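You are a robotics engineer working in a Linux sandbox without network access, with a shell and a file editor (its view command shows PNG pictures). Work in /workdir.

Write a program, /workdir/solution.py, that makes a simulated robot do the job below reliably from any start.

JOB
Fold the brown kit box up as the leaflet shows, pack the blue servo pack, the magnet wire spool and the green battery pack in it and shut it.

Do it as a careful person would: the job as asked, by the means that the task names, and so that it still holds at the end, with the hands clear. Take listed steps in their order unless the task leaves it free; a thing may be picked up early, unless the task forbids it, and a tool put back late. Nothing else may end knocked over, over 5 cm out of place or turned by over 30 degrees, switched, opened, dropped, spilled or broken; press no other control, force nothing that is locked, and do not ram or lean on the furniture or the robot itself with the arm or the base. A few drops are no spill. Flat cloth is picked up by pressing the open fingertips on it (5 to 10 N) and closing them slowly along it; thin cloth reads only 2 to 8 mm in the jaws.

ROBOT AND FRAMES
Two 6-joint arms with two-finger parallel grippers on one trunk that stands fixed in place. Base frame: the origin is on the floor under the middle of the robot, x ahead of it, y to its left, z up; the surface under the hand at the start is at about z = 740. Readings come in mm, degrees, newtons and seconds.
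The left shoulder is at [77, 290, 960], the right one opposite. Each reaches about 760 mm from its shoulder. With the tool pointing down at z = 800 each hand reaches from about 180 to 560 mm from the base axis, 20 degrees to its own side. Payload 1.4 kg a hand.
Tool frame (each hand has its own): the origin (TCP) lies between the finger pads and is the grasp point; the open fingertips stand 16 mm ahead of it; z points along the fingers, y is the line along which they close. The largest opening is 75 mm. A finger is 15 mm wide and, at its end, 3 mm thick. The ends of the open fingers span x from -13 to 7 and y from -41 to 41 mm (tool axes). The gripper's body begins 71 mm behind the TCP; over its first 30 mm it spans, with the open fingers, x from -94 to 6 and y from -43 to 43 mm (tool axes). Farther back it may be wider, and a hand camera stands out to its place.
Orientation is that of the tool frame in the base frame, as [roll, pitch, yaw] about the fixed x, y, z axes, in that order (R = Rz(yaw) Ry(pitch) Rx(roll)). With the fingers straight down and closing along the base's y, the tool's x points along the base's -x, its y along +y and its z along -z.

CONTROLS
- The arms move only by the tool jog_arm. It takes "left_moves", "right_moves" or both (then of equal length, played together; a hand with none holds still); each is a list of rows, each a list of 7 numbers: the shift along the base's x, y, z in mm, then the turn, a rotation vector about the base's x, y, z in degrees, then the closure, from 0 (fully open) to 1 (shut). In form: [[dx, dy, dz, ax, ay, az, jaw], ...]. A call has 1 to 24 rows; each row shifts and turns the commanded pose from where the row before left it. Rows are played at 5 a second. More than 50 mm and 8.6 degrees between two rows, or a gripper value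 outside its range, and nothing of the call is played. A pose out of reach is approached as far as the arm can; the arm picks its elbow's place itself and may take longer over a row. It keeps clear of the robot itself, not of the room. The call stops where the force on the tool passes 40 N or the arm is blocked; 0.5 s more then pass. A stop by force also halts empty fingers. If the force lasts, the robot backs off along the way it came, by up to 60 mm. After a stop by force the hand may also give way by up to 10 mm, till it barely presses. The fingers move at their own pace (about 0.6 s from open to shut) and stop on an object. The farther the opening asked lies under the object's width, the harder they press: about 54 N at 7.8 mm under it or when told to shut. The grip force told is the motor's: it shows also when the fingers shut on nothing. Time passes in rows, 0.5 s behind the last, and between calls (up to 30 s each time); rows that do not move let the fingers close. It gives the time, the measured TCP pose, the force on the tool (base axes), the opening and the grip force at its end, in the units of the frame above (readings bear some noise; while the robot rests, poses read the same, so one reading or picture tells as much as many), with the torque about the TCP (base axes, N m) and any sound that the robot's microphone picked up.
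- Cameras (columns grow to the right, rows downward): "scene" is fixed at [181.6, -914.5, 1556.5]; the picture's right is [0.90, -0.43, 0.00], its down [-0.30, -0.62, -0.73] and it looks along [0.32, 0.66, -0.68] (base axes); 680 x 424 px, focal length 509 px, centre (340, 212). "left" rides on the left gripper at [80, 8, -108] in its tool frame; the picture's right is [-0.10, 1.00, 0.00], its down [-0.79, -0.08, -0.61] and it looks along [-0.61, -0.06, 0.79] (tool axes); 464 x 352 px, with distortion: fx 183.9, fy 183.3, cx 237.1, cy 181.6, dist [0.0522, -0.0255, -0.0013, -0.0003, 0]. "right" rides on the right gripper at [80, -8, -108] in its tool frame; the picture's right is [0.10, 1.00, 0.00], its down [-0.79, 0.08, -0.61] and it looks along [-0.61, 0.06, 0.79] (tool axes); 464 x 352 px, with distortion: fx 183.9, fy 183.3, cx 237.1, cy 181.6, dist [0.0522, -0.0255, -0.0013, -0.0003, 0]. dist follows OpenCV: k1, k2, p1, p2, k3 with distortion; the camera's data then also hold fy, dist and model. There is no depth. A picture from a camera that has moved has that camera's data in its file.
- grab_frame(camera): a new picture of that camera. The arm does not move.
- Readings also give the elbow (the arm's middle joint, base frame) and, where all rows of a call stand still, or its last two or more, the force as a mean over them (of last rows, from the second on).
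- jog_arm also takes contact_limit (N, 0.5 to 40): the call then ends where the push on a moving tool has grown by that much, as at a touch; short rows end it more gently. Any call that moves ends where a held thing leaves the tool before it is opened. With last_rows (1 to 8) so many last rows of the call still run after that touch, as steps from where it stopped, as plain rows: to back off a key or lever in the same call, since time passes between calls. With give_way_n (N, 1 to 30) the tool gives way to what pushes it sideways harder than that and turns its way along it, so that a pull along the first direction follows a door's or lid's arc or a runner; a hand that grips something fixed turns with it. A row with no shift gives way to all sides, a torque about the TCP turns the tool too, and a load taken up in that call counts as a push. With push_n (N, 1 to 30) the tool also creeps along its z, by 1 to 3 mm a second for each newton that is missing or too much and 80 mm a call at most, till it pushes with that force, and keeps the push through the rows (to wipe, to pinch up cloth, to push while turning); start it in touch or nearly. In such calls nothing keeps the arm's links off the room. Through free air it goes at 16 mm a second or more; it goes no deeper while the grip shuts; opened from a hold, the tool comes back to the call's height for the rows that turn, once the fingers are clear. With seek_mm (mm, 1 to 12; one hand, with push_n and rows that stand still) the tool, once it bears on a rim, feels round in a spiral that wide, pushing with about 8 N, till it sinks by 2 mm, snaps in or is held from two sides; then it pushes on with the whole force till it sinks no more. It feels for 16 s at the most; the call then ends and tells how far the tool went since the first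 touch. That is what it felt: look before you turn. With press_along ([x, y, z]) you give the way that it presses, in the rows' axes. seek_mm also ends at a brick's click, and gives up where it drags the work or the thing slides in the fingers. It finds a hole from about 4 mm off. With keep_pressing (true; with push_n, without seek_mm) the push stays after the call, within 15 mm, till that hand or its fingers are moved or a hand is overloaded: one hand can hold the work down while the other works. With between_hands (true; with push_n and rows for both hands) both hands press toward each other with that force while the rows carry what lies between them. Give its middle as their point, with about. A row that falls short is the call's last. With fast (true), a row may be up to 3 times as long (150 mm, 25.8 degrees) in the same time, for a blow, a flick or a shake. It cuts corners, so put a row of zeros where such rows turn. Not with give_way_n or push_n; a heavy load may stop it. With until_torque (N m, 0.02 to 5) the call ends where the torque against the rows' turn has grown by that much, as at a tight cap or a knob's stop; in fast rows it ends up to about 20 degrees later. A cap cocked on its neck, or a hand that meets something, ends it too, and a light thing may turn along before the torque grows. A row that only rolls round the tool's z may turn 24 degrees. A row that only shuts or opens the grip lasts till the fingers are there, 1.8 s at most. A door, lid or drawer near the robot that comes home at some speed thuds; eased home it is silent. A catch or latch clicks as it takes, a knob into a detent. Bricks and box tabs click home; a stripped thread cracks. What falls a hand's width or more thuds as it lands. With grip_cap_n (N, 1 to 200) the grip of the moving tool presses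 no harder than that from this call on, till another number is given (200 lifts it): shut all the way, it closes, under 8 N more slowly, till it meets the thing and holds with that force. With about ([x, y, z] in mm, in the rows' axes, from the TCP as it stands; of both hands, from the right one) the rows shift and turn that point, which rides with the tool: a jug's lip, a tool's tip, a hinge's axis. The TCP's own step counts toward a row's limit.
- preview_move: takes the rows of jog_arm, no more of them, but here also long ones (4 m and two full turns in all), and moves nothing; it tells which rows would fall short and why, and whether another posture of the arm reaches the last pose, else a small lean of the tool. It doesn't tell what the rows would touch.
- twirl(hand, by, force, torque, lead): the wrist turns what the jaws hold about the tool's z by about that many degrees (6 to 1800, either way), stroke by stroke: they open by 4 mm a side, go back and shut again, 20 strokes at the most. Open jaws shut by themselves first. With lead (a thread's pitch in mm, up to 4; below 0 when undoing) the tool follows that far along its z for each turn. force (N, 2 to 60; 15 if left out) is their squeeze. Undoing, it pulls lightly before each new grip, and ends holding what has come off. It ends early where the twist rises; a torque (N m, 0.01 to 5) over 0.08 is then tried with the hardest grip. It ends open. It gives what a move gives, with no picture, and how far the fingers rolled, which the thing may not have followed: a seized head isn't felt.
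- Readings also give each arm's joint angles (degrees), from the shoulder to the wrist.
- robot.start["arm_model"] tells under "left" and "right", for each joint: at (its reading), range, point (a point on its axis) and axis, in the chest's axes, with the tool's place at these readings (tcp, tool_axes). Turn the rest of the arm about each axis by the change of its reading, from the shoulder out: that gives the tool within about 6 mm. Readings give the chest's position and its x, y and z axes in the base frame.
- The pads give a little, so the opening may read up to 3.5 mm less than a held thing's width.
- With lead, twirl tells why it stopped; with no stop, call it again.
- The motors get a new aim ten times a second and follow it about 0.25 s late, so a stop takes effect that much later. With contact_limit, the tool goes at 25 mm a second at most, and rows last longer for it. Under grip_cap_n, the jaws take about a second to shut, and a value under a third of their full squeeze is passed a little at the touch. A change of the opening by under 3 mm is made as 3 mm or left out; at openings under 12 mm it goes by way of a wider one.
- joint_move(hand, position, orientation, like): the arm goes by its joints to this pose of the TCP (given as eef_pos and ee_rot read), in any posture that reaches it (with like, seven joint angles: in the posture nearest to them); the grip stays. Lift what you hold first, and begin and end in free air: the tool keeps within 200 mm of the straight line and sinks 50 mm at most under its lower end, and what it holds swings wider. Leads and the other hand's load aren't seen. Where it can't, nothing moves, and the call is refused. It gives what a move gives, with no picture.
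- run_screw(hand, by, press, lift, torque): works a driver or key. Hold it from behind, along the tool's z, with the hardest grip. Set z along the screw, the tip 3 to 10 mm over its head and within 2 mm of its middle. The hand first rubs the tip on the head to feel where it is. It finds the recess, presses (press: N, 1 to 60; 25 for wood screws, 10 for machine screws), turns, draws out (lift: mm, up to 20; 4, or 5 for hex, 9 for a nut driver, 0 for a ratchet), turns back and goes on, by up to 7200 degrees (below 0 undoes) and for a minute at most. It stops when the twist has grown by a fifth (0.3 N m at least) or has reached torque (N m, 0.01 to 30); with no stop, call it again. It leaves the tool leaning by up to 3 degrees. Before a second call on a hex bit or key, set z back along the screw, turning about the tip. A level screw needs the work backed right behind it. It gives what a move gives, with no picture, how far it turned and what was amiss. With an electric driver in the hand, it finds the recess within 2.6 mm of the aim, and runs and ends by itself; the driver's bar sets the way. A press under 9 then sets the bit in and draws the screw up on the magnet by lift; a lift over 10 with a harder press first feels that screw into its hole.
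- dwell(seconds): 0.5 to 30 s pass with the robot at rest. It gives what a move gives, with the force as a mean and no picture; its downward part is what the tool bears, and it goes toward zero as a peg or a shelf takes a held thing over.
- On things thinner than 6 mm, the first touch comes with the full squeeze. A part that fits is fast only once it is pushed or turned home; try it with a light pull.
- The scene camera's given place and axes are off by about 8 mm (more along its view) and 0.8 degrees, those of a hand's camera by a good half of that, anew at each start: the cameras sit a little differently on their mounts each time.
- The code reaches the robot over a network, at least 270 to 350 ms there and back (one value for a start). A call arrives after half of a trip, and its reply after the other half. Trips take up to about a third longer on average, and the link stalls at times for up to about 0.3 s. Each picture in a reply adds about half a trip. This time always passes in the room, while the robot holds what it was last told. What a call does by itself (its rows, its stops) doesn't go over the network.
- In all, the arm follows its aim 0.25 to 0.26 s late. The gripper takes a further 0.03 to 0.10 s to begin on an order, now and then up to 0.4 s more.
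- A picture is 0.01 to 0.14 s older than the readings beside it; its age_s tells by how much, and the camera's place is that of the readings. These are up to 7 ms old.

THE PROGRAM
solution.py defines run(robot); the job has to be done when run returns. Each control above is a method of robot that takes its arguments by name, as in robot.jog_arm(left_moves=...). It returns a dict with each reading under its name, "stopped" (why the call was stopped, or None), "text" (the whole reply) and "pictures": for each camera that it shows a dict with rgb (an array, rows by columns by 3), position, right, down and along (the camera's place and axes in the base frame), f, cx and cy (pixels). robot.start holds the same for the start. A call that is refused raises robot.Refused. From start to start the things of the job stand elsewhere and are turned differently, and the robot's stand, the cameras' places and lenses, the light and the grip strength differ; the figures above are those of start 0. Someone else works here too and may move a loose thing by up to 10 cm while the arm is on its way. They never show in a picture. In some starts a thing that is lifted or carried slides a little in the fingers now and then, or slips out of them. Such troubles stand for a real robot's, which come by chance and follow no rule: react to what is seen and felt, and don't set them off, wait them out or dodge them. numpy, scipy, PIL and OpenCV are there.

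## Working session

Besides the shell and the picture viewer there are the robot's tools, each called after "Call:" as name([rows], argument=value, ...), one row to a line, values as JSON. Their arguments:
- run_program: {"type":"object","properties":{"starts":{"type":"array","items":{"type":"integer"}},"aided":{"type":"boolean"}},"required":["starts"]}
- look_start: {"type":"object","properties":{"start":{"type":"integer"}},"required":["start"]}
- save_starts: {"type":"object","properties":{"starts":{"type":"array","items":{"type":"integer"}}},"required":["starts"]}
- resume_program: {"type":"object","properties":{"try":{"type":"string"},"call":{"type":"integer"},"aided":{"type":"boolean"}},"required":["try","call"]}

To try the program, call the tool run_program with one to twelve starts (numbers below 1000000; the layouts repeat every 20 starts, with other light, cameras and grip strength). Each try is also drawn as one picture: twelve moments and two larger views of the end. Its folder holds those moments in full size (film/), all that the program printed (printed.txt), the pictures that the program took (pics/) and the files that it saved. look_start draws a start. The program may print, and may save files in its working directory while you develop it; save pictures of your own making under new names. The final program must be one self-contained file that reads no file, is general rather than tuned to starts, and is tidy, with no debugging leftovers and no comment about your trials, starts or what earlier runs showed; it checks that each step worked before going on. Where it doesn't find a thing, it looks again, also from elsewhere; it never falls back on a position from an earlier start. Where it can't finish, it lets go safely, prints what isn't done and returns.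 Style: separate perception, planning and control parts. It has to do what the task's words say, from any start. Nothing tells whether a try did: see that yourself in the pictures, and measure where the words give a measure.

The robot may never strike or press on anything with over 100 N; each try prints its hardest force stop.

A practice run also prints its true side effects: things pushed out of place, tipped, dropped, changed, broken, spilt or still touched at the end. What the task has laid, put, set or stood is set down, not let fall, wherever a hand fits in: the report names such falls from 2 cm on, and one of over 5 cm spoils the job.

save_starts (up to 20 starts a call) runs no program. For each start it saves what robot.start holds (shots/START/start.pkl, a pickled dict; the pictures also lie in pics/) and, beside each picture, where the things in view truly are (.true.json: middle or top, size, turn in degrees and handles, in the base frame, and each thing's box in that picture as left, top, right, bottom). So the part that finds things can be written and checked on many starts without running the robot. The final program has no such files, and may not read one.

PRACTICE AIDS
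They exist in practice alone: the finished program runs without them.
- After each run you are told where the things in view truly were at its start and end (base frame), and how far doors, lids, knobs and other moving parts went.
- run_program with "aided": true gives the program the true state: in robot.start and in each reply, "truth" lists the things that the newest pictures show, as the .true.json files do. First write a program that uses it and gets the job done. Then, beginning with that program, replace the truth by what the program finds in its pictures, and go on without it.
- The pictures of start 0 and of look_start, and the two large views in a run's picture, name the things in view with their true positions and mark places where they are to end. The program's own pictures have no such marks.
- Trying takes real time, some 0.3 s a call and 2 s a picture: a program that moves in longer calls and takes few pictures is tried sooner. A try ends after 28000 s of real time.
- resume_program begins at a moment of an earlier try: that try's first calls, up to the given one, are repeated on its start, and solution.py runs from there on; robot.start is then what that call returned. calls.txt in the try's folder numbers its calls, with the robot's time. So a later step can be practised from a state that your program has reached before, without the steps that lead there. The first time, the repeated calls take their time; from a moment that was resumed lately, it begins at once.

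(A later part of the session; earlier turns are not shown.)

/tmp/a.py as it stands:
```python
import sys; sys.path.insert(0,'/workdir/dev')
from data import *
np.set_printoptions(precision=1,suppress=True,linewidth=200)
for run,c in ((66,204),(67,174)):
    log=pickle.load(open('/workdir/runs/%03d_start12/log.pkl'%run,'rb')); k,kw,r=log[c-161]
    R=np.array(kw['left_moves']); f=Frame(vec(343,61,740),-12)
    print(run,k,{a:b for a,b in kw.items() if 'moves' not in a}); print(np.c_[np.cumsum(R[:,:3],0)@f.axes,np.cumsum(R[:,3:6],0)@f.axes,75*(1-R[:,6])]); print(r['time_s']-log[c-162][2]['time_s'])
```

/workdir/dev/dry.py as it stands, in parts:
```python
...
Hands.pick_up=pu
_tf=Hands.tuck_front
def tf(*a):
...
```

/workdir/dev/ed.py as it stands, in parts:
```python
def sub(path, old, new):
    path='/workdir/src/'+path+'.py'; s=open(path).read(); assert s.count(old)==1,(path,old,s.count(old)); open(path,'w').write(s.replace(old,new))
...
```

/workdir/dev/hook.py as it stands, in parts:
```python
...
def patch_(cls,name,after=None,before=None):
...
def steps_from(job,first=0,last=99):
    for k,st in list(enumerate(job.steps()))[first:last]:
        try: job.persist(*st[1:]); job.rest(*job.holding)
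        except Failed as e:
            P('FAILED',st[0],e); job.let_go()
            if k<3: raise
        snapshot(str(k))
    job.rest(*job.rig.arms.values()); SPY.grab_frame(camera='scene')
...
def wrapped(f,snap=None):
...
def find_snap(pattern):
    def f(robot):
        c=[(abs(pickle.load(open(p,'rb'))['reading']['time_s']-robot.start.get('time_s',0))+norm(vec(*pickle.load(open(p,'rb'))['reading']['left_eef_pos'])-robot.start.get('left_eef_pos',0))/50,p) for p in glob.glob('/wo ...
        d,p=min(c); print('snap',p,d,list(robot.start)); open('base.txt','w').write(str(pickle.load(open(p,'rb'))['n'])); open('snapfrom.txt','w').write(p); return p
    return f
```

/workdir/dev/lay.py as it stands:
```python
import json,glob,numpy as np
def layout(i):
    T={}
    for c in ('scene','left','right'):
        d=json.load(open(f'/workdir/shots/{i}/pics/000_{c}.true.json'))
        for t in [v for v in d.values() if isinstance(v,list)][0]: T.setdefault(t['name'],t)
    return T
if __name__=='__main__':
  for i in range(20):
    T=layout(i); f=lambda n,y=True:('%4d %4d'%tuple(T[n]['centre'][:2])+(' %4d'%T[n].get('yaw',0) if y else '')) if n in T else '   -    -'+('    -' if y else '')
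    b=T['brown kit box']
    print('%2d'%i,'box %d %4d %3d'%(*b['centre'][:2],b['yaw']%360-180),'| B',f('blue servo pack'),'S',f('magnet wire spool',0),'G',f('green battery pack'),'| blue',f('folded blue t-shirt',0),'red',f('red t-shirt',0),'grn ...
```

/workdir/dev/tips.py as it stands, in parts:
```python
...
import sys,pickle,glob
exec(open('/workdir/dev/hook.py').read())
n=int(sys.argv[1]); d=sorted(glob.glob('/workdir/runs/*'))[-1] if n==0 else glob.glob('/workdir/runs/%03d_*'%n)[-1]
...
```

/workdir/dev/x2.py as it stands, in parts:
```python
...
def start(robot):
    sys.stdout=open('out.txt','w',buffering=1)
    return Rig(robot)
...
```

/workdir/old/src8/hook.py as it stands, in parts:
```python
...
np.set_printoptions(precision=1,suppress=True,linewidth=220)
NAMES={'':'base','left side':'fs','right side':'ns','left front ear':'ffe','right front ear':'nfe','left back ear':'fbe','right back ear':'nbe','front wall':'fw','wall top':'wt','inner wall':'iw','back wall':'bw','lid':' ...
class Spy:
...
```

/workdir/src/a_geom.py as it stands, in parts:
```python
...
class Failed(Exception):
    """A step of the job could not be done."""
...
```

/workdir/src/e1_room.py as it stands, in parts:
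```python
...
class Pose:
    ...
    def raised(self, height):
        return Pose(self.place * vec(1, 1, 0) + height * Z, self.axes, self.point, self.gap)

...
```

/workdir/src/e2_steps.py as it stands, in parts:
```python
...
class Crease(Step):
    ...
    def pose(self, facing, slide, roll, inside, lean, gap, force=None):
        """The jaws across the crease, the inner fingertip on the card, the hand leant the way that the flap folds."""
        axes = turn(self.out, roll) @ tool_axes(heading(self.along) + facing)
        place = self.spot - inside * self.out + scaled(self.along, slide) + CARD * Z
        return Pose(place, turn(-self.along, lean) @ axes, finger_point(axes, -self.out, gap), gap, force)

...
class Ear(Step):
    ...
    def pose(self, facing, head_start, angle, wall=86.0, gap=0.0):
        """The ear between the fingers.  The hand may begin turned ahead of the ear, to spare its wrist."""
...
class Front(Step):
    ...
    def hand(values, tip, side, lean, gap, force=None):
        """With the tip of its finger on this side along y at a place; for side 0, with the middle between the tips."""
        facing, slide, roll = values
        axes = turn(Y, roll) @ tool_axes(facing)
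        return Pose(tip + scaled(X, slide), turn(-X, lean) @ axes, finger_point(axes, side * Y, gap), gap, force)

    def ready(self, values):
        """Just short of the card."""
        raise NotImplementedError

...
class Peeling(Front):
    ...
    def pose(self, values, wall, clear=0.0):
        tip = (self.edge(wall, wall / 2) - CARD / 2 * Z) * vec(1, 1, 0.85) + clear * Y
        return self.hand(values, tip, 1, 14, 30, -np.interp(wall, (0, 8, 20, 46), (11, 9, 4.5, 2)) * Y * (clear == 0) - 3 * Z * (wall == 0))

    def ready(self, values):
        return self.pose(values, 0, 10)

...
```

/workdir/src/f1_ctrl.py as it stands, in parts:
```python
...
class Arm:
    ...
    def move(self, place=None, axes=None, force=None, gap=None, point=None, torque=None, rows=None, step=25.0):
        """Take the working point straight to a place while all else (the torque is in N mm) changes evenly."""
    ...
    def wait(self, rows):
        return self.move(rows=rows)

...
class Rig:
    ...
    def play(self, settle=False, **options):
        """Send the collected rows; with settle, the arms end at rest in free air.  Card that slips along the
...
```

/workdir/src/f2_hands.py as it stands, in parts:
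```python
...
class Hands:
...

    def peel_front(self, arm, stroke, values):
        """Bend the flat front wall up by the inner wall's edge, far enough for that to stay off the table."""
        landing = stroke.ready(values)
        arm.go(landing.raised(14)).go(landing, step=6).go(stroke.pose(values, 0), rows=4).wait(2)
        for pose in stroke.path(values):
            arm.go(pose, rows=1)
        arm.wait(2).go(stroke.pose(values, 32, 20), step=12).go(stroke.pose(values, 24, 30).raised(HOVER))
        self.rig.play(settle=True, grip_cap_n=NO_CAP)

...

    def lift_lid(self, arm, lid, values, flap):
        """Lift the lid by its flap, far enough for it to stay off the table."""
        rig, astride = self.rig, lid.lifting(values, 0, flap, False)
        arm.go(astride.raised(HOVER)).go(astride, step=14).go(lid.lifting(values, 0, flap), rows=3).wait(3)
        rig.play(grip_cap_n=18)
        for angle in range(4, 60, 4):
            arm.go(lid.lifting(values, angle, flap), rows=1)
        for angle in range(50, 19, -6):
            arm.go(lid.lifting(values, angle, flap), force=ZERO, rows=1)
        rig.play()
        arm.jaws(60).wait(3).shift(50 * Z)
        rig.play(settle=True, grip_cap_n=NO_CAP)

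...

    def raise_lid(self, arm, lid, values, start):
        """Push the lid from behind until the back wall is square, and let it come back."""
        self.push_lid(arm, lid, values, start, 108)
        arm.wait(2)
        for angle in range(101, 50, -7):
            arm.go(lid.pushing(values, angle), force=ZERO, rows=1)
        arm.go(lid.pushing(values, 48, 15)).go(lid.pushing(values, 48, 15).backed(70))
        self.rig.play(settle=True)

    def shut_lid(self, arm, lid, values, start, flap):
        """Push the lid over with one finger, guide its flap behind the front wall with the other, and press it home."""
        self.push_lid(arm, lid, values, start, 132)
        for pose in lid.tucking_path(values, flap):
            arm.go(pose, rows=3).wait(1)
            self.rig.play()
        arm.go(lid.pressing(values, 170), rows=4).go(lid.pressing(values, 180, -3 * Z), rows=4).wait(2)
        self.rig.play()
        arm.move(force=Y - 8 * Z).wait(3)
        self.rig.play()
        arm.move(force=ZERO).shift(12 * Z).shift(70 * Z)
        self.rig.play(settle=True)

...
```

```bash
cd /workdir && sed -i "s/; print(r\['time_s'\].*//; s/((66,204),(67,174))/((67,174),)/" /tmp/a.py && python /tmp/a.py; sed -n 1,123p src/a_geom.py | head -130; cat src/b_kin.py
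```

```text
67 jog_arm {'grip_cap_n': 200}
[[-11.4  -1.2 -22.1  -0.2   1.3   0.4  30. ]
 [-11.5  -2.1 -40.7  -0.2   1.3   0.5  30. ]
 [-11.5  -3.  -59.3  -0.2   1.3   0.6  30. ]
 [-12.2  -2.7 -65.7  -0.1   1.3   0.6  30. ]
 [-12.9  -2.4 -72.   -0.1   1.4   0.5  30. ]
 [-13.6  -2.2 -78.3   0.    1.5   0.4  30. ]
 [-14.  -15.3 -74.8  -2.2   1.6   0.5  30. ]
 [-14.6 -28.3 -71.   -4.4   1.7   0.6  30. ]
 [-15.2 -41.2 -67.   -6.7   1.9   0.7  30. ]
 [-16.  -53.9 -62.8  -8.9   2.1   0.8  30. ]
 [-16.  -53.9 -62.8  -8.9   2.1   0.8  30. ]
 [-16.  -53.9 -62.8  -8.9   2.1   0.8  30. ]
 [ -5.3 -51.4 -41.7  -8.4   0.4   0.9  30. ]
 [ -3.3 -48.8 -34.5  -7.6  -0.    0.9  30. ]
 [ -2.3 -45.1 -28.4  -6.4  -0.3   0.9  30. ]
 [ -1.5 -42.1 -22.4  -5.2  -0.7   0.9  30. ]
 [ -0.7 -39.9 -16.5  -4.   -0.9   0.9  30. ]
 [ -0.7 -42.7 -10.1  -3.7  -1.    0.9  30. ]
 [ -0.7 -46.1  -4.1  -3.4  -1.1   0.9  30. ]
 [ -0.7 -50.1   1.5  -3.2  -1.2   0.9  30. ]
 [ -0.8 -54.8   6.7  -2.9  -1.3   0.9  30. ]
 [ -0.8 -60.   11.4  -2.6  -1.3   0.9  30. ]
 [ -0.9 -65.5  15.6  -2.3  -1.4   0.9  30. ]
 [ -1.1 -72.1  19.3  -2.2  -1.4   0.9  30. ]]
"""Fold the kit box, pack the three parts in it and shut it.

Units are mm, degrees and newtons.  The box frame has its origin on the table under the middle of the box's
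floor; its x points to the far side wall and its y to the front (the wall that is rolled over).
"""
import re
from dataclasses import dataclass, field
from functools import reduce

import cv2
import numpy as np
from scipy.optimize import least_squares
from scipy.spatial.transform import Rotation

# =====================================================================================================
# Geometry
# =====================================================================================================

TABLE_Z = 740.0
X, Y, Z = np.eye(3)
ZERO = np.zeros(3)
DOWN = np.diag([-1.0, 1.0, -1.0])


class Failed(Exception):
    """A step of the job could not be done."""


def vec(*values):
    return np.array(values, float)


def cos(angle):
    return np.cos(np.radians(angle))


def sin(angle):
    return np.sin(np.radians(angle))


def wrap(angle, period=360.0):
    return (angle + period / 2) % period - period / 2


def norm(v):
    return np.linalg.norm(v, axis=-1)


def heading(v):
    return np.degrees(np.arctan2(v[..., 1], v[..., 0]))


def turn(axis, angle=1.0):
    """Rotation matrices for the rotation vectors axis * angle."""
    w = np.asarray(axis, float) * np.asarray(angle, float)[..., None]
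    return Rotation.from_rotvec(w.reshape(-1, 3), degrees=True).as_matrix().reshape(w.shape + (3,))


def turn_of(matrix):
    return Rotation.from_matrix(matrix).as_rotvec(degrees=True)


def apply(matrix, v):
    return np.einsum("...ij,...j->...i", matrix, v)


def scaled(v, share):
    return np.asarray(share)[..., None] * v


def ramp(value, low, high):
    return np.clip((value - low) / (high - low), 0, 1)


def tool_axes(yaw, tilt=ZERO):
    """Fingers down and turned by yaw, then the hand's top leant along the level vector tilt by its length."""
    return turn(np.cross(Z, tilt)) @ turn(Z, yaw) @ DOWN


@dataclass
class Frame:
    """A level frame, or a stack of them, given in the base frame."""
    origin: np.ndarray
    yaw: float

    @property
    def axes(self):
        return turn(Z, self.yaw)

    def to_base(self, p):
        return self.origin + apply(self.axes, p)

    def from_base(self, p):
        return apply(turn(Z, -self.yaw), p - self.origin)

    def carrying(self, local):
        """A frame that is given in this one, in the base frame."""
        return Frame(self.to_base(local.origin), self.yaw + local.yaw)

    def relative(self, other):
        return Frame(self.from_base(other.origin), other.yaw - self.yaw)

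    def toward(self, other, share):
        return Frame(self.origin + scaled(other.origin - self.origin, share), self.yaw + share * wrap(other.yaw - self.yaw))

    def apart(self, other):
        """About how far the box's panels lie from where they would be in the other frame."""
        return norm((other.origin - self.origin)[..., :2]) + 2 * abs(wrap(other.yaw - self.yaw))


BASE = Frame(vec(0, 0, TABLE_Z), 0.0)


def search(merit, low, high, count, rounds=4):
    """The best values within bounds and their merit, by sampling ever more narrowly."""
    random = np.random.default_rng(0)
    values = random.uniform(low, high, (2 * count, len(low)))
    for _ in range(rounds):
        merits = merit(values)
        best = values[np.argsort(-merits)[:count // 8]]
        near = best[random.integers(len(best) // 2, size=count)] + random.normal(size=(count, len(low))) * 0.7 * best.std(0)
        values = np.vstack([best, np.clip(near, low, high)])
    return best[0], merits.max()

# =====================================================================================================
# The arms: kinematics, compliance and the room they take up.  All of it works on stacks of poses.
# =====================================================================================================

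HANDS = ("left", "right")
SHOULDER = {"left": vec(60, 300, 960), "right": vec(60, -300, 960)}
WRIST_TO_TCP = vec(44, 0, 166.25)
UPPER_ARM, FOREARM, WRIST_LINK = vec(0, 0, 264), vec(-60, 0, 245), vec(0, 0, 74)
JOINT_LOW, JOINT_HIGH = vec(-140, -88, 2, -88, -88, -118), vec(140, 118, 175, 88, 88, 118)
JOINT_STIFFNESS = vec(76, 76, 76, 13, 13, 10)       # N m / rad
JOINT_FRICTION = vec(0.25, 1.2, 0.8, 0.9, 0.55, 0.5)  # lag in degrees
FINGERTIP = vec(4, 0, 16)
FULL_GAP = 75.0
SHELF_FRONT, SHELF_BOTTOM, SHELF_TOP = 160.0, 792.0, 864.0

# Balls that outline an arm: link (0 tool, 1 and 2 wrist, 3 forearm, 4 upper arm), centre in its axes, radius.
BALL_PAIRS = [(0, -5, 40, 29, 6), (0, 6, 51, -29, 6), (0, 1, 60, -66, 5), (0, -54, 55, -28, 3), (0, -95, 14, -101, 3),
              (0, -52, 63, -76, 3), (0, -91, 59, -59, 5), (0, -21, 30, -23, 6), (2, -84, 20, -4, 12),
              (2, -9, 19, -71, 29), (3, -15, 27, -12, 21), (3, 63, 21, -242, 37), (3, 15, 42, -215, 40)]
BALL_SINGLES = [(0, -16, 7, -115, 17), (0, -44, -2, -92, 10), (0, 95, 2, -125, 10), (0, 39, -4, -127, 4),
                (0, 90, -4, -107, 4), (0, -89, 8, -62, 8), (1, -3, 1, 12, 30), (1, -4, -1, -15, 29), (2, 11, 0, 32, 21),
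                (2, -68, 0, 11, 29), (2, -67, -1, -21, 31), (2, 0, 0, -58, 46), (2, -39, 0, -29, 31),
                (3, -13, 1, 6, 32), (3, -2, 0, -32, 43), (3, 0, 0, -89, 35), (3, 0, 0, -135, 32), (3, 0, 0, -185, 30),
                (4, 3, 0, -54, 45), (4, 2, 1, -110, 36)]
BALLS = np.vstack([BALL_PAIRS, np.multiply(BALL_PAIRS, [1, 1, -1, 1, 1]), BALL_SINGLES]).astype(float)
BEHIND_FINGERS = (BALLS[:, 0] > 0) | (BALLS[:, 3] < -50)
BALL_REACH = (BALLS[:, 4:] + BALLS[:, 4]).astype(np.float32)


class Chain:
    """The kinematics of one arm.  q are joint angles as the motors read them; the true ones differ by offsets."""

    def __init__(self, hand, offsets=0.0):
        self.hand, self.shoulder, self.offsets = hand, SHOULDER[hand], offsets

    def joints(self, position, axes):
        return self.solve(position, axes)[0]

    def solve(self, position, axes):
        """Joint angles for TCP poses, and roughly how many mm are left to the end of the arm's range."""
        wrist = position - apply(axes, WRIST_TO_TCP) - self.shoulder
        swing = heading(wrist)
        m = turn(Z, -swing) @ axes
        pitch = np.degrees(np.arctan2(m[..., 0, 2], m[..., 2, 2])) % 360
        r = norm(wrist[..., :2]) - 20 - WRIST_LINK[2] * sin(pitch)
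        z = wrist[..., 2] - WRIST_LINK[2] * cos(pitch)
        upper, fore = norm(UPPER_ARM), norm(FOREARM)
        bend = np.arccos(np.clip((r * r + z * z - upper ** 2 - fore ** 2) / (2 * upper * fore), -1, 1))
        lift = np.degrees(np.arctan2(r, z) - np.arctan2(fore * np.sin(bend), upper + fore * np.cos(bend)))
        elbow = np.degrees(bend + np.arctan2(-FOREARM[0], FOREARM[2]))
        q = np.stack([swing, lift, elbow, pitch - lift - elbow, -np.degrees(np.arcsin(np.clip(m[..., 1, 2], -1, 1))),
                      np.degrees(np.arctan2(m[..., 1, 0], m[..., 1, 1]))], -1) - self.offsets
        return q, np.minimum(upper + fore - np.hypot(r, z), joint_room(q))

    def links(self, q):
        """Places and axes of the six joints' links, from the shoulder out."""
        q = q + self.offsets
        axes = [turn(Z, q[..., 0])]
        for axis, k in ((Y, 1), (Y, 2), (Y, 3), (X, 4), (Z, 5)):
            axes.append(axes[-1] @ turn(axis, q[..., k]))
        places = [self.shoulder + 0 * q[..., :3]]
        for link, offset in zip(axes, (20 * X, UPPER_ARM, FOREARM, WRIST_LINK, ZERO)):
            places.append(places[-1] + apply(link, offset))
        return places, axes

    def tcp(self, q):
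        places, axes = self.links(q)
        return places[5] + apply(axes[5], WRIST_TO_TCP), axes[5]

    def deflection(self, q, point, force, torque=ZERO):
        """How far the joints' aim has to lie beyond q for the hand to push with this force at this place."""
        places, axes = self.links(q)
        torques = [np.sum(link[..., k] * (np.cross(point - place, force) + torque), -1)
                   for place, link, k in zip(places, axes, (2, 1, 1, 1, 0, 2))]
        return np.degrees(np.stack(torques, -1) / 1000 / JOINT_STIFFNESS)

    def balls(self, q):
        places, axes = self.links(q)
        origins = np.stack([places[5] + apply(axes[5], WRIST_TO_TCP), places[4], places[4], places[3], places[2]], -2)
        link = BALLS[:, 0].astype(int)
        return origins[..., link, :] + apply(np.stack(axes[:0:-1], -3)[..., link, :, :], BALLS[:, 1:4])


def joint_room(q):
    return 2 * np.minimum(q - JOINT_LOW, JOINT_HIGH - q).min(-1)


def read_pose(reading, hand):
    return vec(*reading[hand + "_eef_pos"]), Rotation.from_euler("xyz", reading[hand + "_ee_rot"], degrees=True).as_matrix()


def room_to_shelf(centres):
    ahead = np.maximum(centres[..., 0] - SHELF_FRONT, -20)
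    beside = np.maximum(centres[..., 2] - SHELF_TOP, SHELF_BOTTOM - centres[..., 2])
    gap = np.where(beside > 0, np.hypot(np.maximum(ahead, 0), beside), np.maximum(ahead, beside))
    return (gap - BALLS[:, 4]).min(-1)


def room_between(a, b):
    """Between the balls of two arms; their last centimetre counts threefold."""
    a, b = ((centres - SHOULDER["left"]).astype(np.float32) for centres in (a, b))
    square = (a * a).sum(-1)[..., :, None] + (b * b).sum(-1)[..., None, :] - 2 * a @ np.swapaxes(b, -1, -2)
    gap = (np.sqrt(np.abs(square)) - BALL_REACH).min((-1, -2))
    return np.minimum(gap - 8, 3 * (gap - 10))
```

```bash
cd /workdir && cat dev/ed.py && cat > /tmp/e.py <<'E'
exec(open('/workdir/dev/ed.py').read())
sub('e2_steps','''        return self.hand(values, tip, 1, 14, 30, -np.interp(wall, (0, 8, 20, 46), (11, 9, 4.5, 2)) * Y * (clear == 0) - 3 * Z * (wall == 0))''',
'''        return self.hand(values, tip, 1, 14, 30, -np.interp(wall, (0, 8, 20, 46), (10, 9, 5, 2)) * Y * (clear == 0))''')
sub('f2_hands','''        """Bend the flat front wall up by the inner wall's edge, far enough for that to stay off the table."""
        landing = stroke.ready(values)
        arm.go(landing.raised(14)).go(landing, step=6).go(stroke.pose(values, 0), rows=4).wait(2)
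''','''        """Bend the flat front wall up by the inner wall's edge, far enough for that to stay off the table.  The
        fingertip slides up to the edge as its push on the table is eased."""
        landing, touching = stroke.ready(values), stroke.pose(values, 0)
        arm.go(landing.raised(14)).go(landing, step=6).move(force=-4 * Z, rows=2)
        arm.go(touching, force=touching.push - 10 * Z, rows=4).go(touching, force=touching.push - 2 * Z, rows=8)
        self.rig.play(grip_cap_n=NO_CAP)
''')
sub('f2_hands','''.go(stroke.pose(values, 24, 30).raised(HOVER))
        self.rig.play(settle=True, grip_cap_n=NO_CAP)''','''.go(stroke.pose(values, 24, 30).raised(HOVER))
        self.rig.play(settle=True)''')
E
python /tmp/e.py
cat > solution.py <<'E'
exec(open('/workdir/dev/hook.py').read())
def main(job):
    steps_from(job)
run=wrapped(main)
E
python dev/dry.py "[12]" | tail -5
cat > solution.py <<'E'
exec(open('/workdir/dev/hook.py').read())
VERBOSE={'peel_front','tuck_front','shut_lid','lift_lid','raise_lid'}
WATCHED=['front wall','wall top','inner wall','back wall','lid','flap']
NT={}
def lim(n,k):
    def f(*a):
        NT[n]=NT.get(n,0)+1
        if NT[n]>k: raise Failed('enough')
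    patch_(Hands,n,None,f)
lim('tuck_front',2); lim('peel_front',3)
def main(job):
    steps_from(job,3,4)
run=wrapped(main,find_snap('064_start*/snap_2.pkl'))
E
```

```text
def sub(path, old, new):
    path='/workdir/src/'+path+'.py'; s=open(path).read(); assert s.count(old)==1,(path,old,s.count(old)); open(path,'w').write(s.replace(old,new))
def between(path, a, b, new):
    path='/workdir/src/'+path+'.py'; s=open(path).read(); i=s.index(a); j=s.index(b,i) if b else len(s); open(path,'w').write(s[:i]+new+s[j:])
12 (364,74,-0) 9>17 | (344,54,-7) -3>22 | (378,93,-7) -20>23 | (301,50,24) 8>24 | PRESS_DOWN  l 16 28 1 5 6 22 room 7 | (331,-74,5) -5>24 | PICK_UP blue servo pack l [0, 0] -2 -0 -1 0 3 -1 room 7 44 | SET_DOWN  l [0, 0] -2 -0 -1 0 3 -1 room 7 | end  cpu 44  t=374/1008
```

Call:
resume_program(try="064_start12", call=161, aided=true)

```text
start 12: the program ran to its end; ended at 649 s after 116 calls; force stops 0; side effects: none; picture: runs/068_start12/film.png
truly, at the start (base frame, mm): brown kit box middle [298.0, 78.0, 741.0], turned -145.0 degrees; blue servo pack middle [551.0, 172.0, 752.0], turned 88.0 degrees; brown kit box inside top [299.0, 77.0, 743.0], turned -145.0 degrees; magnet wire spool middle [535.0, 24.0, 751.0], turned -67.0 degrees; green battery pack middle [553.0, -116.0, 751.0], turned 123.0 degrees; brown kit box right back ear middle [266.0, -65.0, 741.0], turned to 0.0 degrees (shut 90.0, open 0.0); brown kit box right lid wing middle [330.0, -139.0, 741.0], turned to 0.0 degrees (shut 90.0, open 0.0); brown kit box right side middle [209.0, 16.0, 741.0], turned to -0.0 degrees (shut 90.0, open 0.0); brown kit box back wall middle [355.0, -3.0, 741.0], turned to -0.0 degrees (shut 90.0, open 0.0); brown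 kit box lid middle [409.0, -80.0, 741.0], turned to 0.0 degrees (shut 90.0, open 0.0); brown kit box front wall middle [241.0, 160.0, 741.0], turned to -0.0 degrees (shut 90.0, open 0.0); brown kit box wall top middle [225.0, 183.0, 741.0], turned to -0.0 degrees (shut 90.0, open 0.0); brown kit box left front ear middle [329.0, 223.0, 741.0], turned to -0.0 degrees (shut 90.0, open 0.0); brown kit box inner wall middle [209.0, 205.0, 741.0], turned to 0.0 degrees (shut 90.0, open 0.0); brown kit box left side middle [387.0, 140.0, 741.0], turned to -0.0 degrees (shut 90.0, open 0.0); brown kit box right front ear middle [151.0, 99.0, 741.0], turned to -0.0 degrees (shut 90.0, open 0.0)
truly, at the end (base frame, mm): brown kit box middle [348.0, 58.0, 742.0], turned 169.0 degrees; blue servo pack middle [551.0, 172.0, 752.0], turned 88.0 degrees; brown kit box inside top [348.0, 56.0, 743.0], turned 169.0 degrees; magnet wire spool middle [606.0, -34.0, 751.0], turned -57.0 degrees; green battery pack middle [555.0, -120.0, 751.0], turned 129.0 degrees; folded blue t-shirt middle [346.0, -350.0, 771.0], turned -89.0 degrees; red t-shirt middle [295.0, 402.0, 775.0], its own corners (two of the hem, then the upper outer ends) [[249.0, 396.0, 743.0], [290.0, 389.0, 741.0], [341.0, 330.0, 741.0], [275.0, 504.0, 741.0]], the middle of its top edge [348.0, 416.0, 747.0], 20% lying open; folded blue t-shirt middle [349.0, -346.0, 750.0], turned -91.0 degrees; brown kit box lid flap middle [297.0, -220.0, 742.0], turned to 0.1 degrees (shut 90.0, open 0.0); brown kit box wall top middle [368.0, 161.0, 784.0], turned to 30.2 degrees (shut 90.0, open 0.0); brown kit box inner wall middle [364.0, 140.0, 796.0], turned to 76.5 degrees (shut 90.0, open 0.0); brown kit box right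 front ear middle [306.0, 141.0, 768.0], turned to 85.3 degrees (shut 90.0, open 0.0); brown kit box front wall middle [365.0, 146.0, 761.0], turned to 52.1 degrees (shut 90.0, open 0.0); brown kit box lid middle [313.0, -132.0, 741.0], turned to 0.0 degrees (shut 90.0, open 0.0); brown kit box left lid wing middle [409.0, -153.0, 742.0], turned to 0.4 degrees (shut 90.0, open 0.0); blue tray middle [279.0, -570.0, 757.0], turned -90.0 degrees
truly, parts that move: brown kit box right back ear turns from 90 (shut) to 0 (open) degrees: 0 at the start, 0 to 86 on the way, 85.7 at the end; brown kit box right lid wing turns from 90 (shut) to 0 (open) degrees: 0 at the start, 0 to 0.2 on the way, 0.2 at the end; brown kit box right side turns from 90 (shut) to 0 (open) degrees: -0 at the start, -0 to 85 on the way, 85 at the end; brown kit box back wall turns from 90 (shut) to 0 (open) degrees: -0 at the start, -0.2 to 12 on the way, -0 at the end; brown kit box lid turns from 90 (shut) to 0 (open) degrees: 0 at the start, -0.2 to 0.2 on the way, 0 at the end; brown kit box front wall turns from 90 (shut) to 0 (open) degrees: -0 at the start, -0 to 90.6 on the way, 52.1 at the end; brown kit box wall top turns from 90 (shut) to 0 (open) degrees: -0 at the start, -1.7 to 59.8 on the way, 30.2 at the end; brown kit box left front ear turns from 90 (shut) to 0 (open) degrees: -0 at the start, -0 to 96.3 on the way, 85.5 at the end
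```

```bash
cd /workdir; python dev/lv.py 68 12 0 700 v | cut -c1-220 | head -120
```

```text
snap /workdir/runs/064_start12/snap_2.pkl 0.005656854249492863 ['stopped', 'text', 'time_s', 'left_eef_pos', 'left_ee_rot', 'left_contact_force', 'left_mean force', 'left
161 station (349,87,-4) -> (334,58,-14) -11>24 4s
163 TOW  l ['far side', (87.0), 180] -0 0 r24 |l fs 91/88
170 PRESS_DOWN  r -30 16 -5 165 -2 -16 r20
173 PEEL_FRONT  l 0 -0 -0 r24
174 l g[-0 176 0] e[-1 -3 0] F[3 9 3] w30/30
175 l g[-0 192 72] e[1 1 1] F[-0 -0 -2] w29/30 |l fw -0/0 wt -2/0(5) iw -1/0(5) |l wt -2/0(4) iw -1/0(4)
178 PEEL_FRONT  l 0 -0 -0 r24
179 l g[-0 176 0] e[-1 -3 0] F[-2 9 2] w30/30
180 l g[-0 192 72] e[0 0 0] F[0 -1 -2] w29/30 fw=10 |l fw 8/10 wt -3/-1(5) iw -3/-1(5) |l wt -3/-1(4) iw -3/-1(4)
183 PEEL_FRONT  l 0 -0 -0 r24
184 l g[-0 176 0] e[1 -5 -1] F[4 9 1] w30/30 wt=-2 fw=4
185 l g[-0 192 72] e[0 -0 2] F[-0 -1 -2] w29/30 fw=19 |l fw 20/19 wt -2/1(5) iw -2/1(5) |l wt -3/1(5) iw -2/1(5)
188 RAISE_FRONT  l 0 -3 -2 r20 |l fw 41/40(8) wt -2/1(5) iw -2/1(5) |l fw 42/40 wt -2/1(5) iw -2/1(5) |l wt -1/1(4) iw -0/1(4)
207 HOOK_FRONT  l 0 -0 -0 r24 |l fw 16/19(4) wt 7/1(7) iw 68/65(8) |r wt 6/1(7) iw 68/65(8)
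215 PRESS_DOWN  r -30 5 -6 -48 -3 5 r19 |l wt 4/1(5) iw 65/65(6) |r wt 3(5) iw 64/65(6)
223 PRESS_DOWN  r -180 -2 -1 3 0 -1 r24 |l wt 4/1(4) iw 64/65(4)
226 TUCK_FRONT  l 0 -0 0 r24
227 l g[-0 122 61] e[-3 1 -4] F[3 1 -2] w53/52 iw=73 wt=2 fw=28
228 l g[-0 110 69] e[0 3 -4] F[3 3 -2] w53/52 iw=74 wt=2 fw=37
229 l g[-0 96 74] e[-0 2 -3] F[2 3 -2] w53/52 wt=2 iw=76 fw=47
230 l g[-0 82 77] e[-0 2 -1] F[4 3 -1] w53/52 wt=3 iw=78 fw=55
231 l g[-0 76 74] e[-0 1 1] F[3 2 0] w53/52 iw=82 wt=4 fw=57
232 l g[-0 69 70] e[0 2 -0] F[1 2 2] w50/50 iw=89 wt=4 fw=59
233 l g[-0 62 66] e[-0 -1 -1] F[-0 2 3] w50/49 iw=96 wt=5 fw=61
234 l g[-0 55 61] e[-0 2 -1] F[2 4 1] w46/46 iw=103 wt=6 fw=63
235 l g[-0 50 56] e[-0 1 -1] F[3 4 1] w44/44 iw=107 wt=6 fw=70
236 l g[-0 46 49] e[-1 1 -0] F[-0 4 2] w40/42 iw=110 wt=6 fw=79
237 l g[-0 44 43] e[-1 -2 -2] F[-1 1 1] w40/39 iw=114 wt=8 fw=85
238 l g[-0 44 36] e[-2 -1 -3] F[-4 2 4] w37/37 iw=121 wt=8 fw=87
239 l g[-0 47 30] e[-2 -1 -1] F[-3 2 4] w32/33 iw=128 wt=9 fw=89
240 l g[-0 50 25] e[-2 -1 1] F[-4 3 4] w28/29 iw=133 wt=9 fw=90
241 l g[-0 55 22] e[-2 -2 4] F[-3 3 5] w24/24 iw=132 wt=15 fw=90
242 l g[-0 61 19] e[-1 -0 5] F[-3 2 8] w20/17 iw=131 wt=25 fw=90
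243 l g[-0 68 18] e[-1 -0 6] F[-0 -0 10] w14/9 iw=128 wt=37 fw=90
244 l g[-0 68 18] e[-2 2 4] F[1 1 9] w8/0 iw=123 fw=91 wt=56
245 l g[-0 66 15] e[-3 3 1] F[0 2 17] w20/0 iw=120 fw=91 wt=60
246 l g[-0 82 95] e[-5 4 -2] F[0 -1 -2] w70/70 iw=77 wt=31 fw=52 |l fw 50/52 wt 40/31(7) iw 70/77(9) ffe 88/86(8) nfe 87/85(8) |l wt 36/31(5) iw 67/77(5) ffe 88/86(8) nfe
249 TUCK_FRONT  l 0 -0 -0 r24
250 l g[-0 70 62] e[-4 -1 -4] F[1 1 4] w49/49 wt=32 iw=83 fw=56
251 l g[-0 58 60] e[-3 0 -4] F[4 2 -0] w46/46 wt=33 iw=83 fw=66
252 l g[-0 50 56] e[-3 1 -3] F[4 3 -0] w43/44 iw=84 wt=33 fw=74
253 l g[-0 46 49] e[-4 1 -2] F[-0 3 0] w41/42 iw=86 wt=33 fw=78
254 l g[-0 44 43] e[-2 4 0] F[1 2 1] w44/39 iw=114 wt=3 fw=71
255 l g[-0 44 36] e[-3 5 1] F[-3 4 8] w44/37 iw=118 wt=2 fw=73
256 l g[-0 47 30] e[-3 3 4] F[-3 4 7] w44/33 iw=118 wt=4 fw=77
257 l g[-0 50 25] e[-3 0 6] F[-4 4 9] w43/29 iw=119 wt=5 fw=79
258 l g[-0 55 22] e[-3 -1 9] F[-4 4 10] w43/24 iw=119 wt=5 fw=79
259 l g[-0 55 22] e[-3 -1 9] F[-3 2 10] w43/24 iw=120 wt=5 fw=80
260 l g[-0 55 22] e[-3 -1 8] F[-4 3 11] w43/24 iw=120 wt=5 fw=80
261 l g[-0 61 19] e[-3 -4 10] F[-2 1 12] w43/17 iw=120 wt=5 fw=80
262 l g[-0 61 19] e[-3 -4 9] F[-3 0 14] w42/17 iw=122 wt=5 fw=81
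263 l g[-0 61 19] e[-3 -4 7] F[-1 -0 14] w41/17 iw=124 fw=82 wt=4
264 l g[-0 68 18] e[-3 -1 -13] F[1 -1 6] w18/9 fw=90 iw=129 wt=36
265 l g[-0 68 18] e[-3 2 -13] F[0 1 4] w13/9 fw=91 iw=126 wt=47
266 l g[-0 68 18] e[-4 2 -13] F[1 0 3] w11/9 fw=91 iw=123 wt=54
267 l g[-0 68 18] e[-4 3 -13] F[2 -0 3] w8/0 fw=91 iw=122 wt=57
268 l g[-0 67 15] e[-5 -2 15] F[-5 7 23] w13/0 fw=91 iw=121 wt=59 bw=12
269 l g[-0 82 95] e[-1 -1 -1] F[-1 -0 -2] w70/70 iw=76 wt=30 fw=52 |l fw 51/52 wt 38/30(11) iw 71/76(11) ffe 88/86(8) nfe 88/85(8) |l wt 32/30(7) iw 71/76(7) ffe 88/86(8)
272 FAILED rolling the front wall over enough
272 LETGO
274 == snapshot 3
277 end wt=30 iw=76 nfe=85 fw=52 cpu 29
```

```bash
cd /workdir && grep -l -i "click" runs/*/out.txt runs/*/printed.txt 2>/dev/null | tr '\n' ' '; sed -n '/^class Roll/,/^class Lid/p' old/src12/e2_steps.py; sed -n '/def roll_over/,/def lift_lid/p;/def roll_/,/def lift_lid/p' old/src12/f2_hands.py | uniq | head -90
```

```text
runs/049_start15/out.txt class Roll(Step):
    """The inner finger gets under the inner wall's raised edge, carries it up and over the ears and presses it
    down against them, while the outer finger backs the front wall.  wall is the front wall's angle, and curl the sum
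    of the two folds at its top."""
    ranges = (-10, 0, 10, 4), (-20, 0, 20, 10)
    # wall, curl, the hand's lean, its opening, and its force inward and downward
    course = vec((0, 0, 42, 0, 2, -1), (20, 24, 42, 0, 2.5, -1), (45, 35, 42, 12, 3, -0.5), (62, 52, 42, 36, 3, 1.5),
                 (74, 68, 42, 45, 3, 3), (80, 84, 38, 45, 3, 4.5), (82, 102, 28, 43, 3, 5.5), (83, 128, 11, 36, 3.5, 6),
                 (87, 153, 0, 25, 4, 4), (90, 180, 0, 10, 3, 2))

    @staticmethod
    def edge(wall, curl):
        return vec(0, 74.5, CARD / 2) + 49.2 * radial(wall, 1) + 6.6 * radial(wall + curl / 2, 1) + 45.7 * radial(wall + curl, 1)

    @staticmethod
    def hand(values, tip, side, lean, gap, force):
        """With the tip of its finger on this side along y at a place."""
        facing, slide, roll = values
        axes = turn(Y, roll) @ tool_axes(facing)
        return Pose(tip + scaled(X, slide), turn(-X, lean) @ axes, finger_point(axes, side * Y, gap), gap, force)

    def peeling(self, values, wall, clear=0.0):
        """The outer finger's pad lifts the edge off the table by friction."""
        tip = (self.edge(wall, wall / 2) - CARD / 2 * Z) * vec(1, 1, 0.85) + clear * Y
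        return self.hand(values, tip, 1, 14, 30, -np.interp(wall, (0, 20, 46), (7, 4.5, 2)) * Y * (clear == 0) - 4 * Z * (wall == 0))

    def pose(self, values, wall, curl, lean, gap, inward=0.0, downward=0.0):
        tip = self.edge(wall, curl) - 16 * radial(max(wall + curl, 110 - lean), 1) - CARD / 2 * radial(wall + curl + 90, 1)
        tip += 3 * (1 - ramp(wall + curl, 110, 200)) * radial(-lean, 1)
        return self.hand(values, tip, -1, lean, gap, -inward * Y - downward * Z)

    def beside(self, values, wall, curl):
        pose = self.pose(values, wall, curl, 42, 0)
        return Pose(pose.place + 22 * radial(max(wall + curl - 90, 0), 1), pose.axes, pose.point)

    def path(self, values, wall, curl):
        """From walls that rest at these angles, in even steps."""
        ahead = self.course[self.course[:, 0] > wall + 8]
        course = np.vstack([(wall, curl, 42, 0, 1, 0), np.maximum(ahead, (0, curl, 0, 0, -9, -9))])
        way = course[:, 0] + 0.8 * course[:, 1]
        steps = np.linspace(way[0], way[-1], int((way[-1] - way[0]) / 10) + 2)
        return [self.pose(values, *[np.interp(step, way, column) for column in course.T]) for step in steps]

    def poses(self, *values):
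        landing, beside = self.peeling(values, 0, 10), self.beside(values, 15, 5)
        return [landing.raised(HOVER), landing, beside] + [self.pose(values, *row) for row in self.course[[2, 5, 8]]]


class Lid(Step):
    def roll_over(self, arm, roll, values, wall, curl):
        """Carry the inner wall up and over the ears, and squeeze its tabs into their slots."""
        rig, beside = self.rig, roll.beside(values, wall, curl)
        arm.go(beside.raised(beside.place[2] + 20)).go(beside, step=8)
        self.follow(arm, roll.path(values, wall, curl), grip_cap_n=20)
        arm.jaws(0).wait(3)
        rig.play(grip_cap_n=NO_CAP)
        arm.move(force=ZERO, rows=2).move(gap=24, point=arm.point, rows=3).shift((HOVER - arm.goal[2]) * Z)
        rig.play(settle=True)

    def lift_lid(self, arm, lid, values, flap):
```

```bash
cd /workdir && grep -n -i -B22 -A6 "click" runs/049_start15/out.txt | cut -c1-200 | head -90; cat > /tmp/a.py <<'E'
import sys,glob,pickle
for p in sorted(glob.glob('/workdir/runs/*/log.pkl')):
    try: log=pickle.load(open(p,'rb'))
    except Exception as e: continue
    for i,e in enumerate(log):
        r=e[-1] if isinstance(e,tuple) else e
        if isinstance(r,dict) and 'click' in str(r.get('text','')).lower(): print(p,i,r.get('heard'))
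E
timeout 500 python /tmp/a.py | head -40; grep -il click runs/*/* 2>/dev/null | head -20
```

```text
1-roll l [ 0.   0.1 -0.3] room24 | r [  0.  -16.5  -3.   83.8 -11.8 -27.3] room20
2-10 roll l g[  0.1 126.5   0.7] e[-3.8  1.5  0.3] F[0.9 4.7 0.9] w75 [1,61,17,78,81,81,81] B(373,68,741)-2/0 iw=1
3-11 45 extra 1.5 l g[ 0.1 99.3 20.6] e[-2.8 16.6 -8. ] F[-0.7  8.9 -2.9] w75 [23,61,17,78,81,81,81] B(373,68,741)-2/0 iw=1
4-12 62 extra 2.3 l g[ 0.1 90.2 28.1] e[-2.3  5.8 -0.4] F[-0.8  7.1 -2. ] w75 [54,61,17,80,81,79,81] B(373,68,741)-2/0 iw=1
5-13 74 extra 2.2 l g[ 0.1 84.3 30.8] e[-1.9 -0.6  1.4] F[-0.2  5.7 -3. ] w75 [76,61,16,89,86,78,79] B(373,68,741)-2/0 iw=1
6-15 1 l g[ 0.1 83.  30. ] e[-2.1 -6.1  4.4] F[-0.4  2.6  3.8] w54 1.0 [91,55,15,106,104,79,81] B(373,68,741)-2/0 wt=5
7-16 1.5 l g[ 0.1 82.  29.5] e[-1.4 -6.8  5.3] F[-0.1  5.6  2. ] w51 0.6 [92,55,22,108,106,81,82] B(373,68,741)-2/0 wt=5
8-17 2 l g[ 0.1 81.  29. ] e[-1.2 -5.9  6.5] F[-4.2  5.7  6.6] w47 0.1 [92,58,30,108,106,84,84] B(373,68,741)-2/0 wt=5
9-18 2.5 l g[ 0.1 79.5 28. ] e[-1.1 -5.4 11.1] F[-4.1  7.8 11.1] w42 9.2 [91,55,42,106,106,85,85] B(373,68,741)-2/0 wt=5
10-19 3 l g[ 0.1 78.  27. ] e[-1.1 -4.7 13.6] F[-3.1  7.8 13.4] w37 8.8 [91,38,73,102,102,86,86] B(373,68,741)-2/0 wt=3
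11-20 3.5 l g[ 0.1 77.2 23.5] e[-0.9 -1.7 -3.4] F[0.6 2.3 4.4] w31 2.2 [90,94,49,90,90,90,90] B(373,68,741)-2/0 iw=4
12-21 NOTE [('stopped in row 3 (left hand)', 'the held thing left the tool; the commanded pose is now the measured one')]
13-22 4 l g[ 0.1 76.5 20. ] e[-1.4  0.1 -2.2] F[1.7 2.1 4.5] w25 2.5 [90,97,56,90,90,90,90] B(373,68,741)-2/0 iw=5
14-23 5 l g[ 0.1 76.  10. ] e[-1.4  0.9  5.6] F[-1.3  1.3  7. ] w24 2.8 [90,97,60,90,90,90,90] B(373,68,741)-2/0 iw=6
15-24 5.3 l g[ 0.1 76.   9.7] e[-1.   0.3  6.5] F[3.6 0.  2.8] w20 13.3 [89,94,67,90,90,90,90] B(373,67,741)-2/0 iw=6
16-25 5.6 l g[ 0.1 76.   9.4] e[-0.5  0.8  6.6] F[ 5.  -0.6  3.7] w16 7.0 [89,78,90,90,90,89,89] B(373,67,741)-3/0 iw=9
17-26 6 l g[ 0.1 76.   9. ] e[-0.   2.4  7.2] F[ 4.6 -3.   3.2] w12 30.7 [90,70,105,90,90,89,89] B(374,69,742)-2/1 iw=1
18-27 shut l g[ 0.1 76.   9. ] e[-0.1  2.6  7.1] F[ 2.6 -2.3  3.1] w12 51.6 [90,70,105,90,90,89,89] B(374,69,743)-1/1 iw=1
19-29 upright l g[ 0.1 76.  10. ] e[-0.6 -5.3  5.8] F[-3.5  2.7  5.7] w9 [90,70,109,90,90,89,89] B(373,62,741)-3/0 iw=1
20:30 NOTE [('heard', 'click, click')]
21-30 released [90,81,98,90,90,89,89] B(373,62,742)-3/0 wt=8
22-34 rolled B(373,62,742)-3/0 flap=90 nfe=90 wt=81 fw=90 iw=98 nwing=71 fwing=78
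23-end None
/workdir/runs/049_start15/log.pkl 30 click, click
runs/009_start3/log.pkl
runs/037_start15/log.pkl
runs/049_start15/log.pkl
runs/049_start15/out.txt
runs/059_start1/log.pkl
runs/059_start10/log.pkl
runs/059_start12/log.pkl
runs/059_start18/log.pkl
runs/059_start3/log.pkl
runs/059_start6/log.pkl
runs/060_start1/log.pkl
runs/060_start10/log.pkl
runs/060_start12/log.pkl
runs/060_start18/log.pkl
runs/060_start3/log.pkl
runs/060_start6/log.pkl
runs/061_start12/log.pkl
runs/061_start18/log.pkl
runs/062_start12/log.pkl
runs/062_start18/log.pkl
```

```bash
cd /workdir && cat > /tmp/a.py <<'E'
import sys,glob,pickle,re
for d in ['009_start3','037_start15','059_start1','059_start12','060_start3','061_start12','062_start12']:
    b=open('/workdir/runs/%s/log.pkl'%d,'rb').read()
    print(d,[b[m.start()-30:m.end()+30] for m in re.finditer(b'(?i)click',b)][:2])
E
python /tmp/a.py; cat src/c_box.py | head -80
```

```text
009_start3 [b'GSOHSNGRNGOLEPLEPLEPKEOJDOJDMICLICKHBLHBKG@JFAIFAGD>HD?GD?GD>EA<F', b'\x11\x1a\x17\x12\x1b\x18\x13\x1a\x16\x12\x19\x15\x10\x18\x14\x10\x19\x15\x10&#\x1d860HD?LHCLICKHCKICJIAMJBLJCKHBKHCIHBKHBKICK']
037_start15 [b"IPLHSLHPKHQMJQKFLF@JFBNIFMICLGCLICKFAF@>IA@HD@GB=FB=KFBE@:(& ,'#,"]
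059_start1 [b'\r\x0b\x0e\x10\x0e\x0f\x11\x1a\x1b\x1a./-:97GEAPNJNJGJEALGCLICKIBLIBLIAMIANJBOMEPMERLDRKCQKDN', b'IOMGOLFNKDLICLICMIDMIDMJDLJDLICLICKHBJGAJF@GC>FB<MH@[UK_YP_YO_YO_']
059_start12 [b':;99<::=;:@?=CA?B?=B@<FD?GE@JGCLICKGBJEAKGCKGCIF@JGALHCJFAJICJIDH']
060_start3 [b'GSOHSNGRNGOLEPLEPLEPKEOJDOJDMICLICKHBLHBKG@JFAIFAGD>HD?GD?GD>EA<F', b'<EA<D@:C@:CA;DA;EB=GD?HFAIG@LICLICKHBKGBJGAHGBHGAA>91.* \x1e\x1a\x18\x16\x11\x19\x16\x11\x1b']
061_start12 [b':;99<::=;:@?=CA?B?=B@<FD?GE@JGCLICKGBJEAKGCKGCIF@JGALHCJFAJICJIDH', b'v\x89~u\x89\x7fu\x85|s\x85|s\x88\x7fv\x89\x7fvMGCLFCLGBMHCLICKHCKGAOJDOIEMHDNKFNJFNKFPLHNICM']
062_start12 [b':;99<::=;:@?=CA?B?=B@<FD?GE@JGCLICKGBJEAKGCKGCIF@JGALHCJFAJICJIDH', b'M_]W`^Ya^[_\\Za`[bb]ec^db_gdajgclickhakh`olfsoluqmwto|ws~zu\x81~x\x81\x7fw\x84']


# =====================================================================================================
# The box: panels on creases.  A fold angle is 0 on the flat blank and 90 on the finished box.
# =====================================================================================================

CARD = 2.7
SLOT_Y, SLOT_ENDS = 68.0, (28.0, 64.0)


@dataclass(frozen=True)
class Panel:
    """hinge is a point of the crease to the parent, out leads from it into the panel; all on the flat blank."""
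    parent: str
    hinge: tuple
    out: tuple
    outline: tuple


def strip(parent, start, end, half_width, half_end=None):
    """A panel across the blank."""
    half_end = half_end or half_width
    return Panel(parent, (0, start), (0, np.sign(end - start)), ((half_width, start), (half_end, end), (-half_end, end), (-half_width, start)))


def side_panels(name, side):
    def panel(parent, hinge, out, *outline):
        return Panel(parent, (side * hinge[0], hinge[1]), (side * out[0], out[1]), tuple((side * x, y) for x, y in outline))

    wall = name + " side"
    return {wall: panel("floor", (84, 0), (1, 0), (84, -71.2), (133.4, -71.2), (133.4, 71.2), (84, 71.2)),
            name + " front ear": panel(wall, (0, 71.2), (0, 1), (87, 71.2), (131, 71.2), (131, 112), (120, 129.8), (87, 129.8)),
            name + " back ear": panel(wall, (0, -71.2), (0, -1), (87, -71.2), (131, -71.2), (131, -108), (120, -126.4), (87, -126.4)),
            name + " wing": panel("lid", (79.5, 0), (1, 0), (79.5, -128), (93, -135), (107, -151), (121, -176), (121, -240), (79.5, -256))}


PANELS = {"floor": strip(None, -74.5, 74.5, 84), "front wall": strip("floor", 74.5, 123.7, 84),
          "wall top": strip("front wall", 123.7, 130.3, 81), "inner wall": strip("wall top", 130.3, 176, 80.5, 79.5),
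          "back wall": strip("floor", -74.5, -123.7, 84), "lid": strip("back wall", -123.7, -262.7, 79.5),
          "flap": strip("lid", -262.7, -302.7, 75, 63), **side_panels("far", 1), **side_panels("near", -1)}
PANEL_NAMES = list(PANELS)
PARENTS = [PANEL_NAMES.index(panel.parent or "floor") for panel in PANELS.values()]
HINGES = vec(*[(*panel.hinge, 0) for panel in PANELS.values()])
HINGE_AXES = np.cross([(*panel.out, 0) for panel in PANELS.values()], Z)


def panel_numbers(*names):
    return [PANEL_NAMES.index(name) for name in names]


def carried_by(number):
    """A panel and all that hang on it."""
    return [number] + [k for child, parent in enumerate(PARENTS) if parent == number != child for k in carried_by(child)]


def panel_sides(panel):
    """Start, end and outward normal of each side of a panel."""
    corners = vec(*[(*corner, 0) for corner in panel.outline])
    for a, b in zip(corners, np.roll(corners, -1, 0)):
        normal = np.cross(b - a, Z) / norm(b - a)
        yield a, b, normal * np.sign(normal @ (a - corners.mean(0)))


PANEL_BOUNDS = vec(*[([(*normal[:2], -normal @ a) for a, _, normal in panel_sides(panel)] * 2)[:6] for panel in PANELS.values()])


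class Rims:
    """Points along the sides of all panels, and on the slots in the floor and their ends.  crease is the panel
    whose fold a point lies on, or 0."""

    def __init__(self, step=7.0):
        sides = [(number, a + (b - a) * share, normal) for number, panel in enumerate(PANELS.values())
                 for a, b, normal in panel_sides(panel) if norm(b - a) > 10
                 for share in np.linspace(0, 1, 2 * round(norm(b - a) / step) + 1)[1::2]]
        slots = [(0, vec(side * x, SLOT_Y, 1), Y) for side in (-1, 1) for x in np.linspace(*SLOT_ENDS, 7)[1:-1]]
        ends = [(0, vec(side * x, SLOT_Y, 1), side * way * X) for side in (-1, 1) for x, way in zip(SLOT_ENDS, (1, -1))]
        self.panel, self.place, self.normal = map(np.array, zip(*sides, *slots, *ends))
        self.along = np.cross(Z, self.normal)
        self.slot, self.slot_end = (np.repeat([0, 1, 2], [len(sides), len(slots), len(ends)]) == k for k in (1, 2))
        beyond = np.c_[(self.place + self.normal)[:, :2], np.ones(len(self.place))]
```

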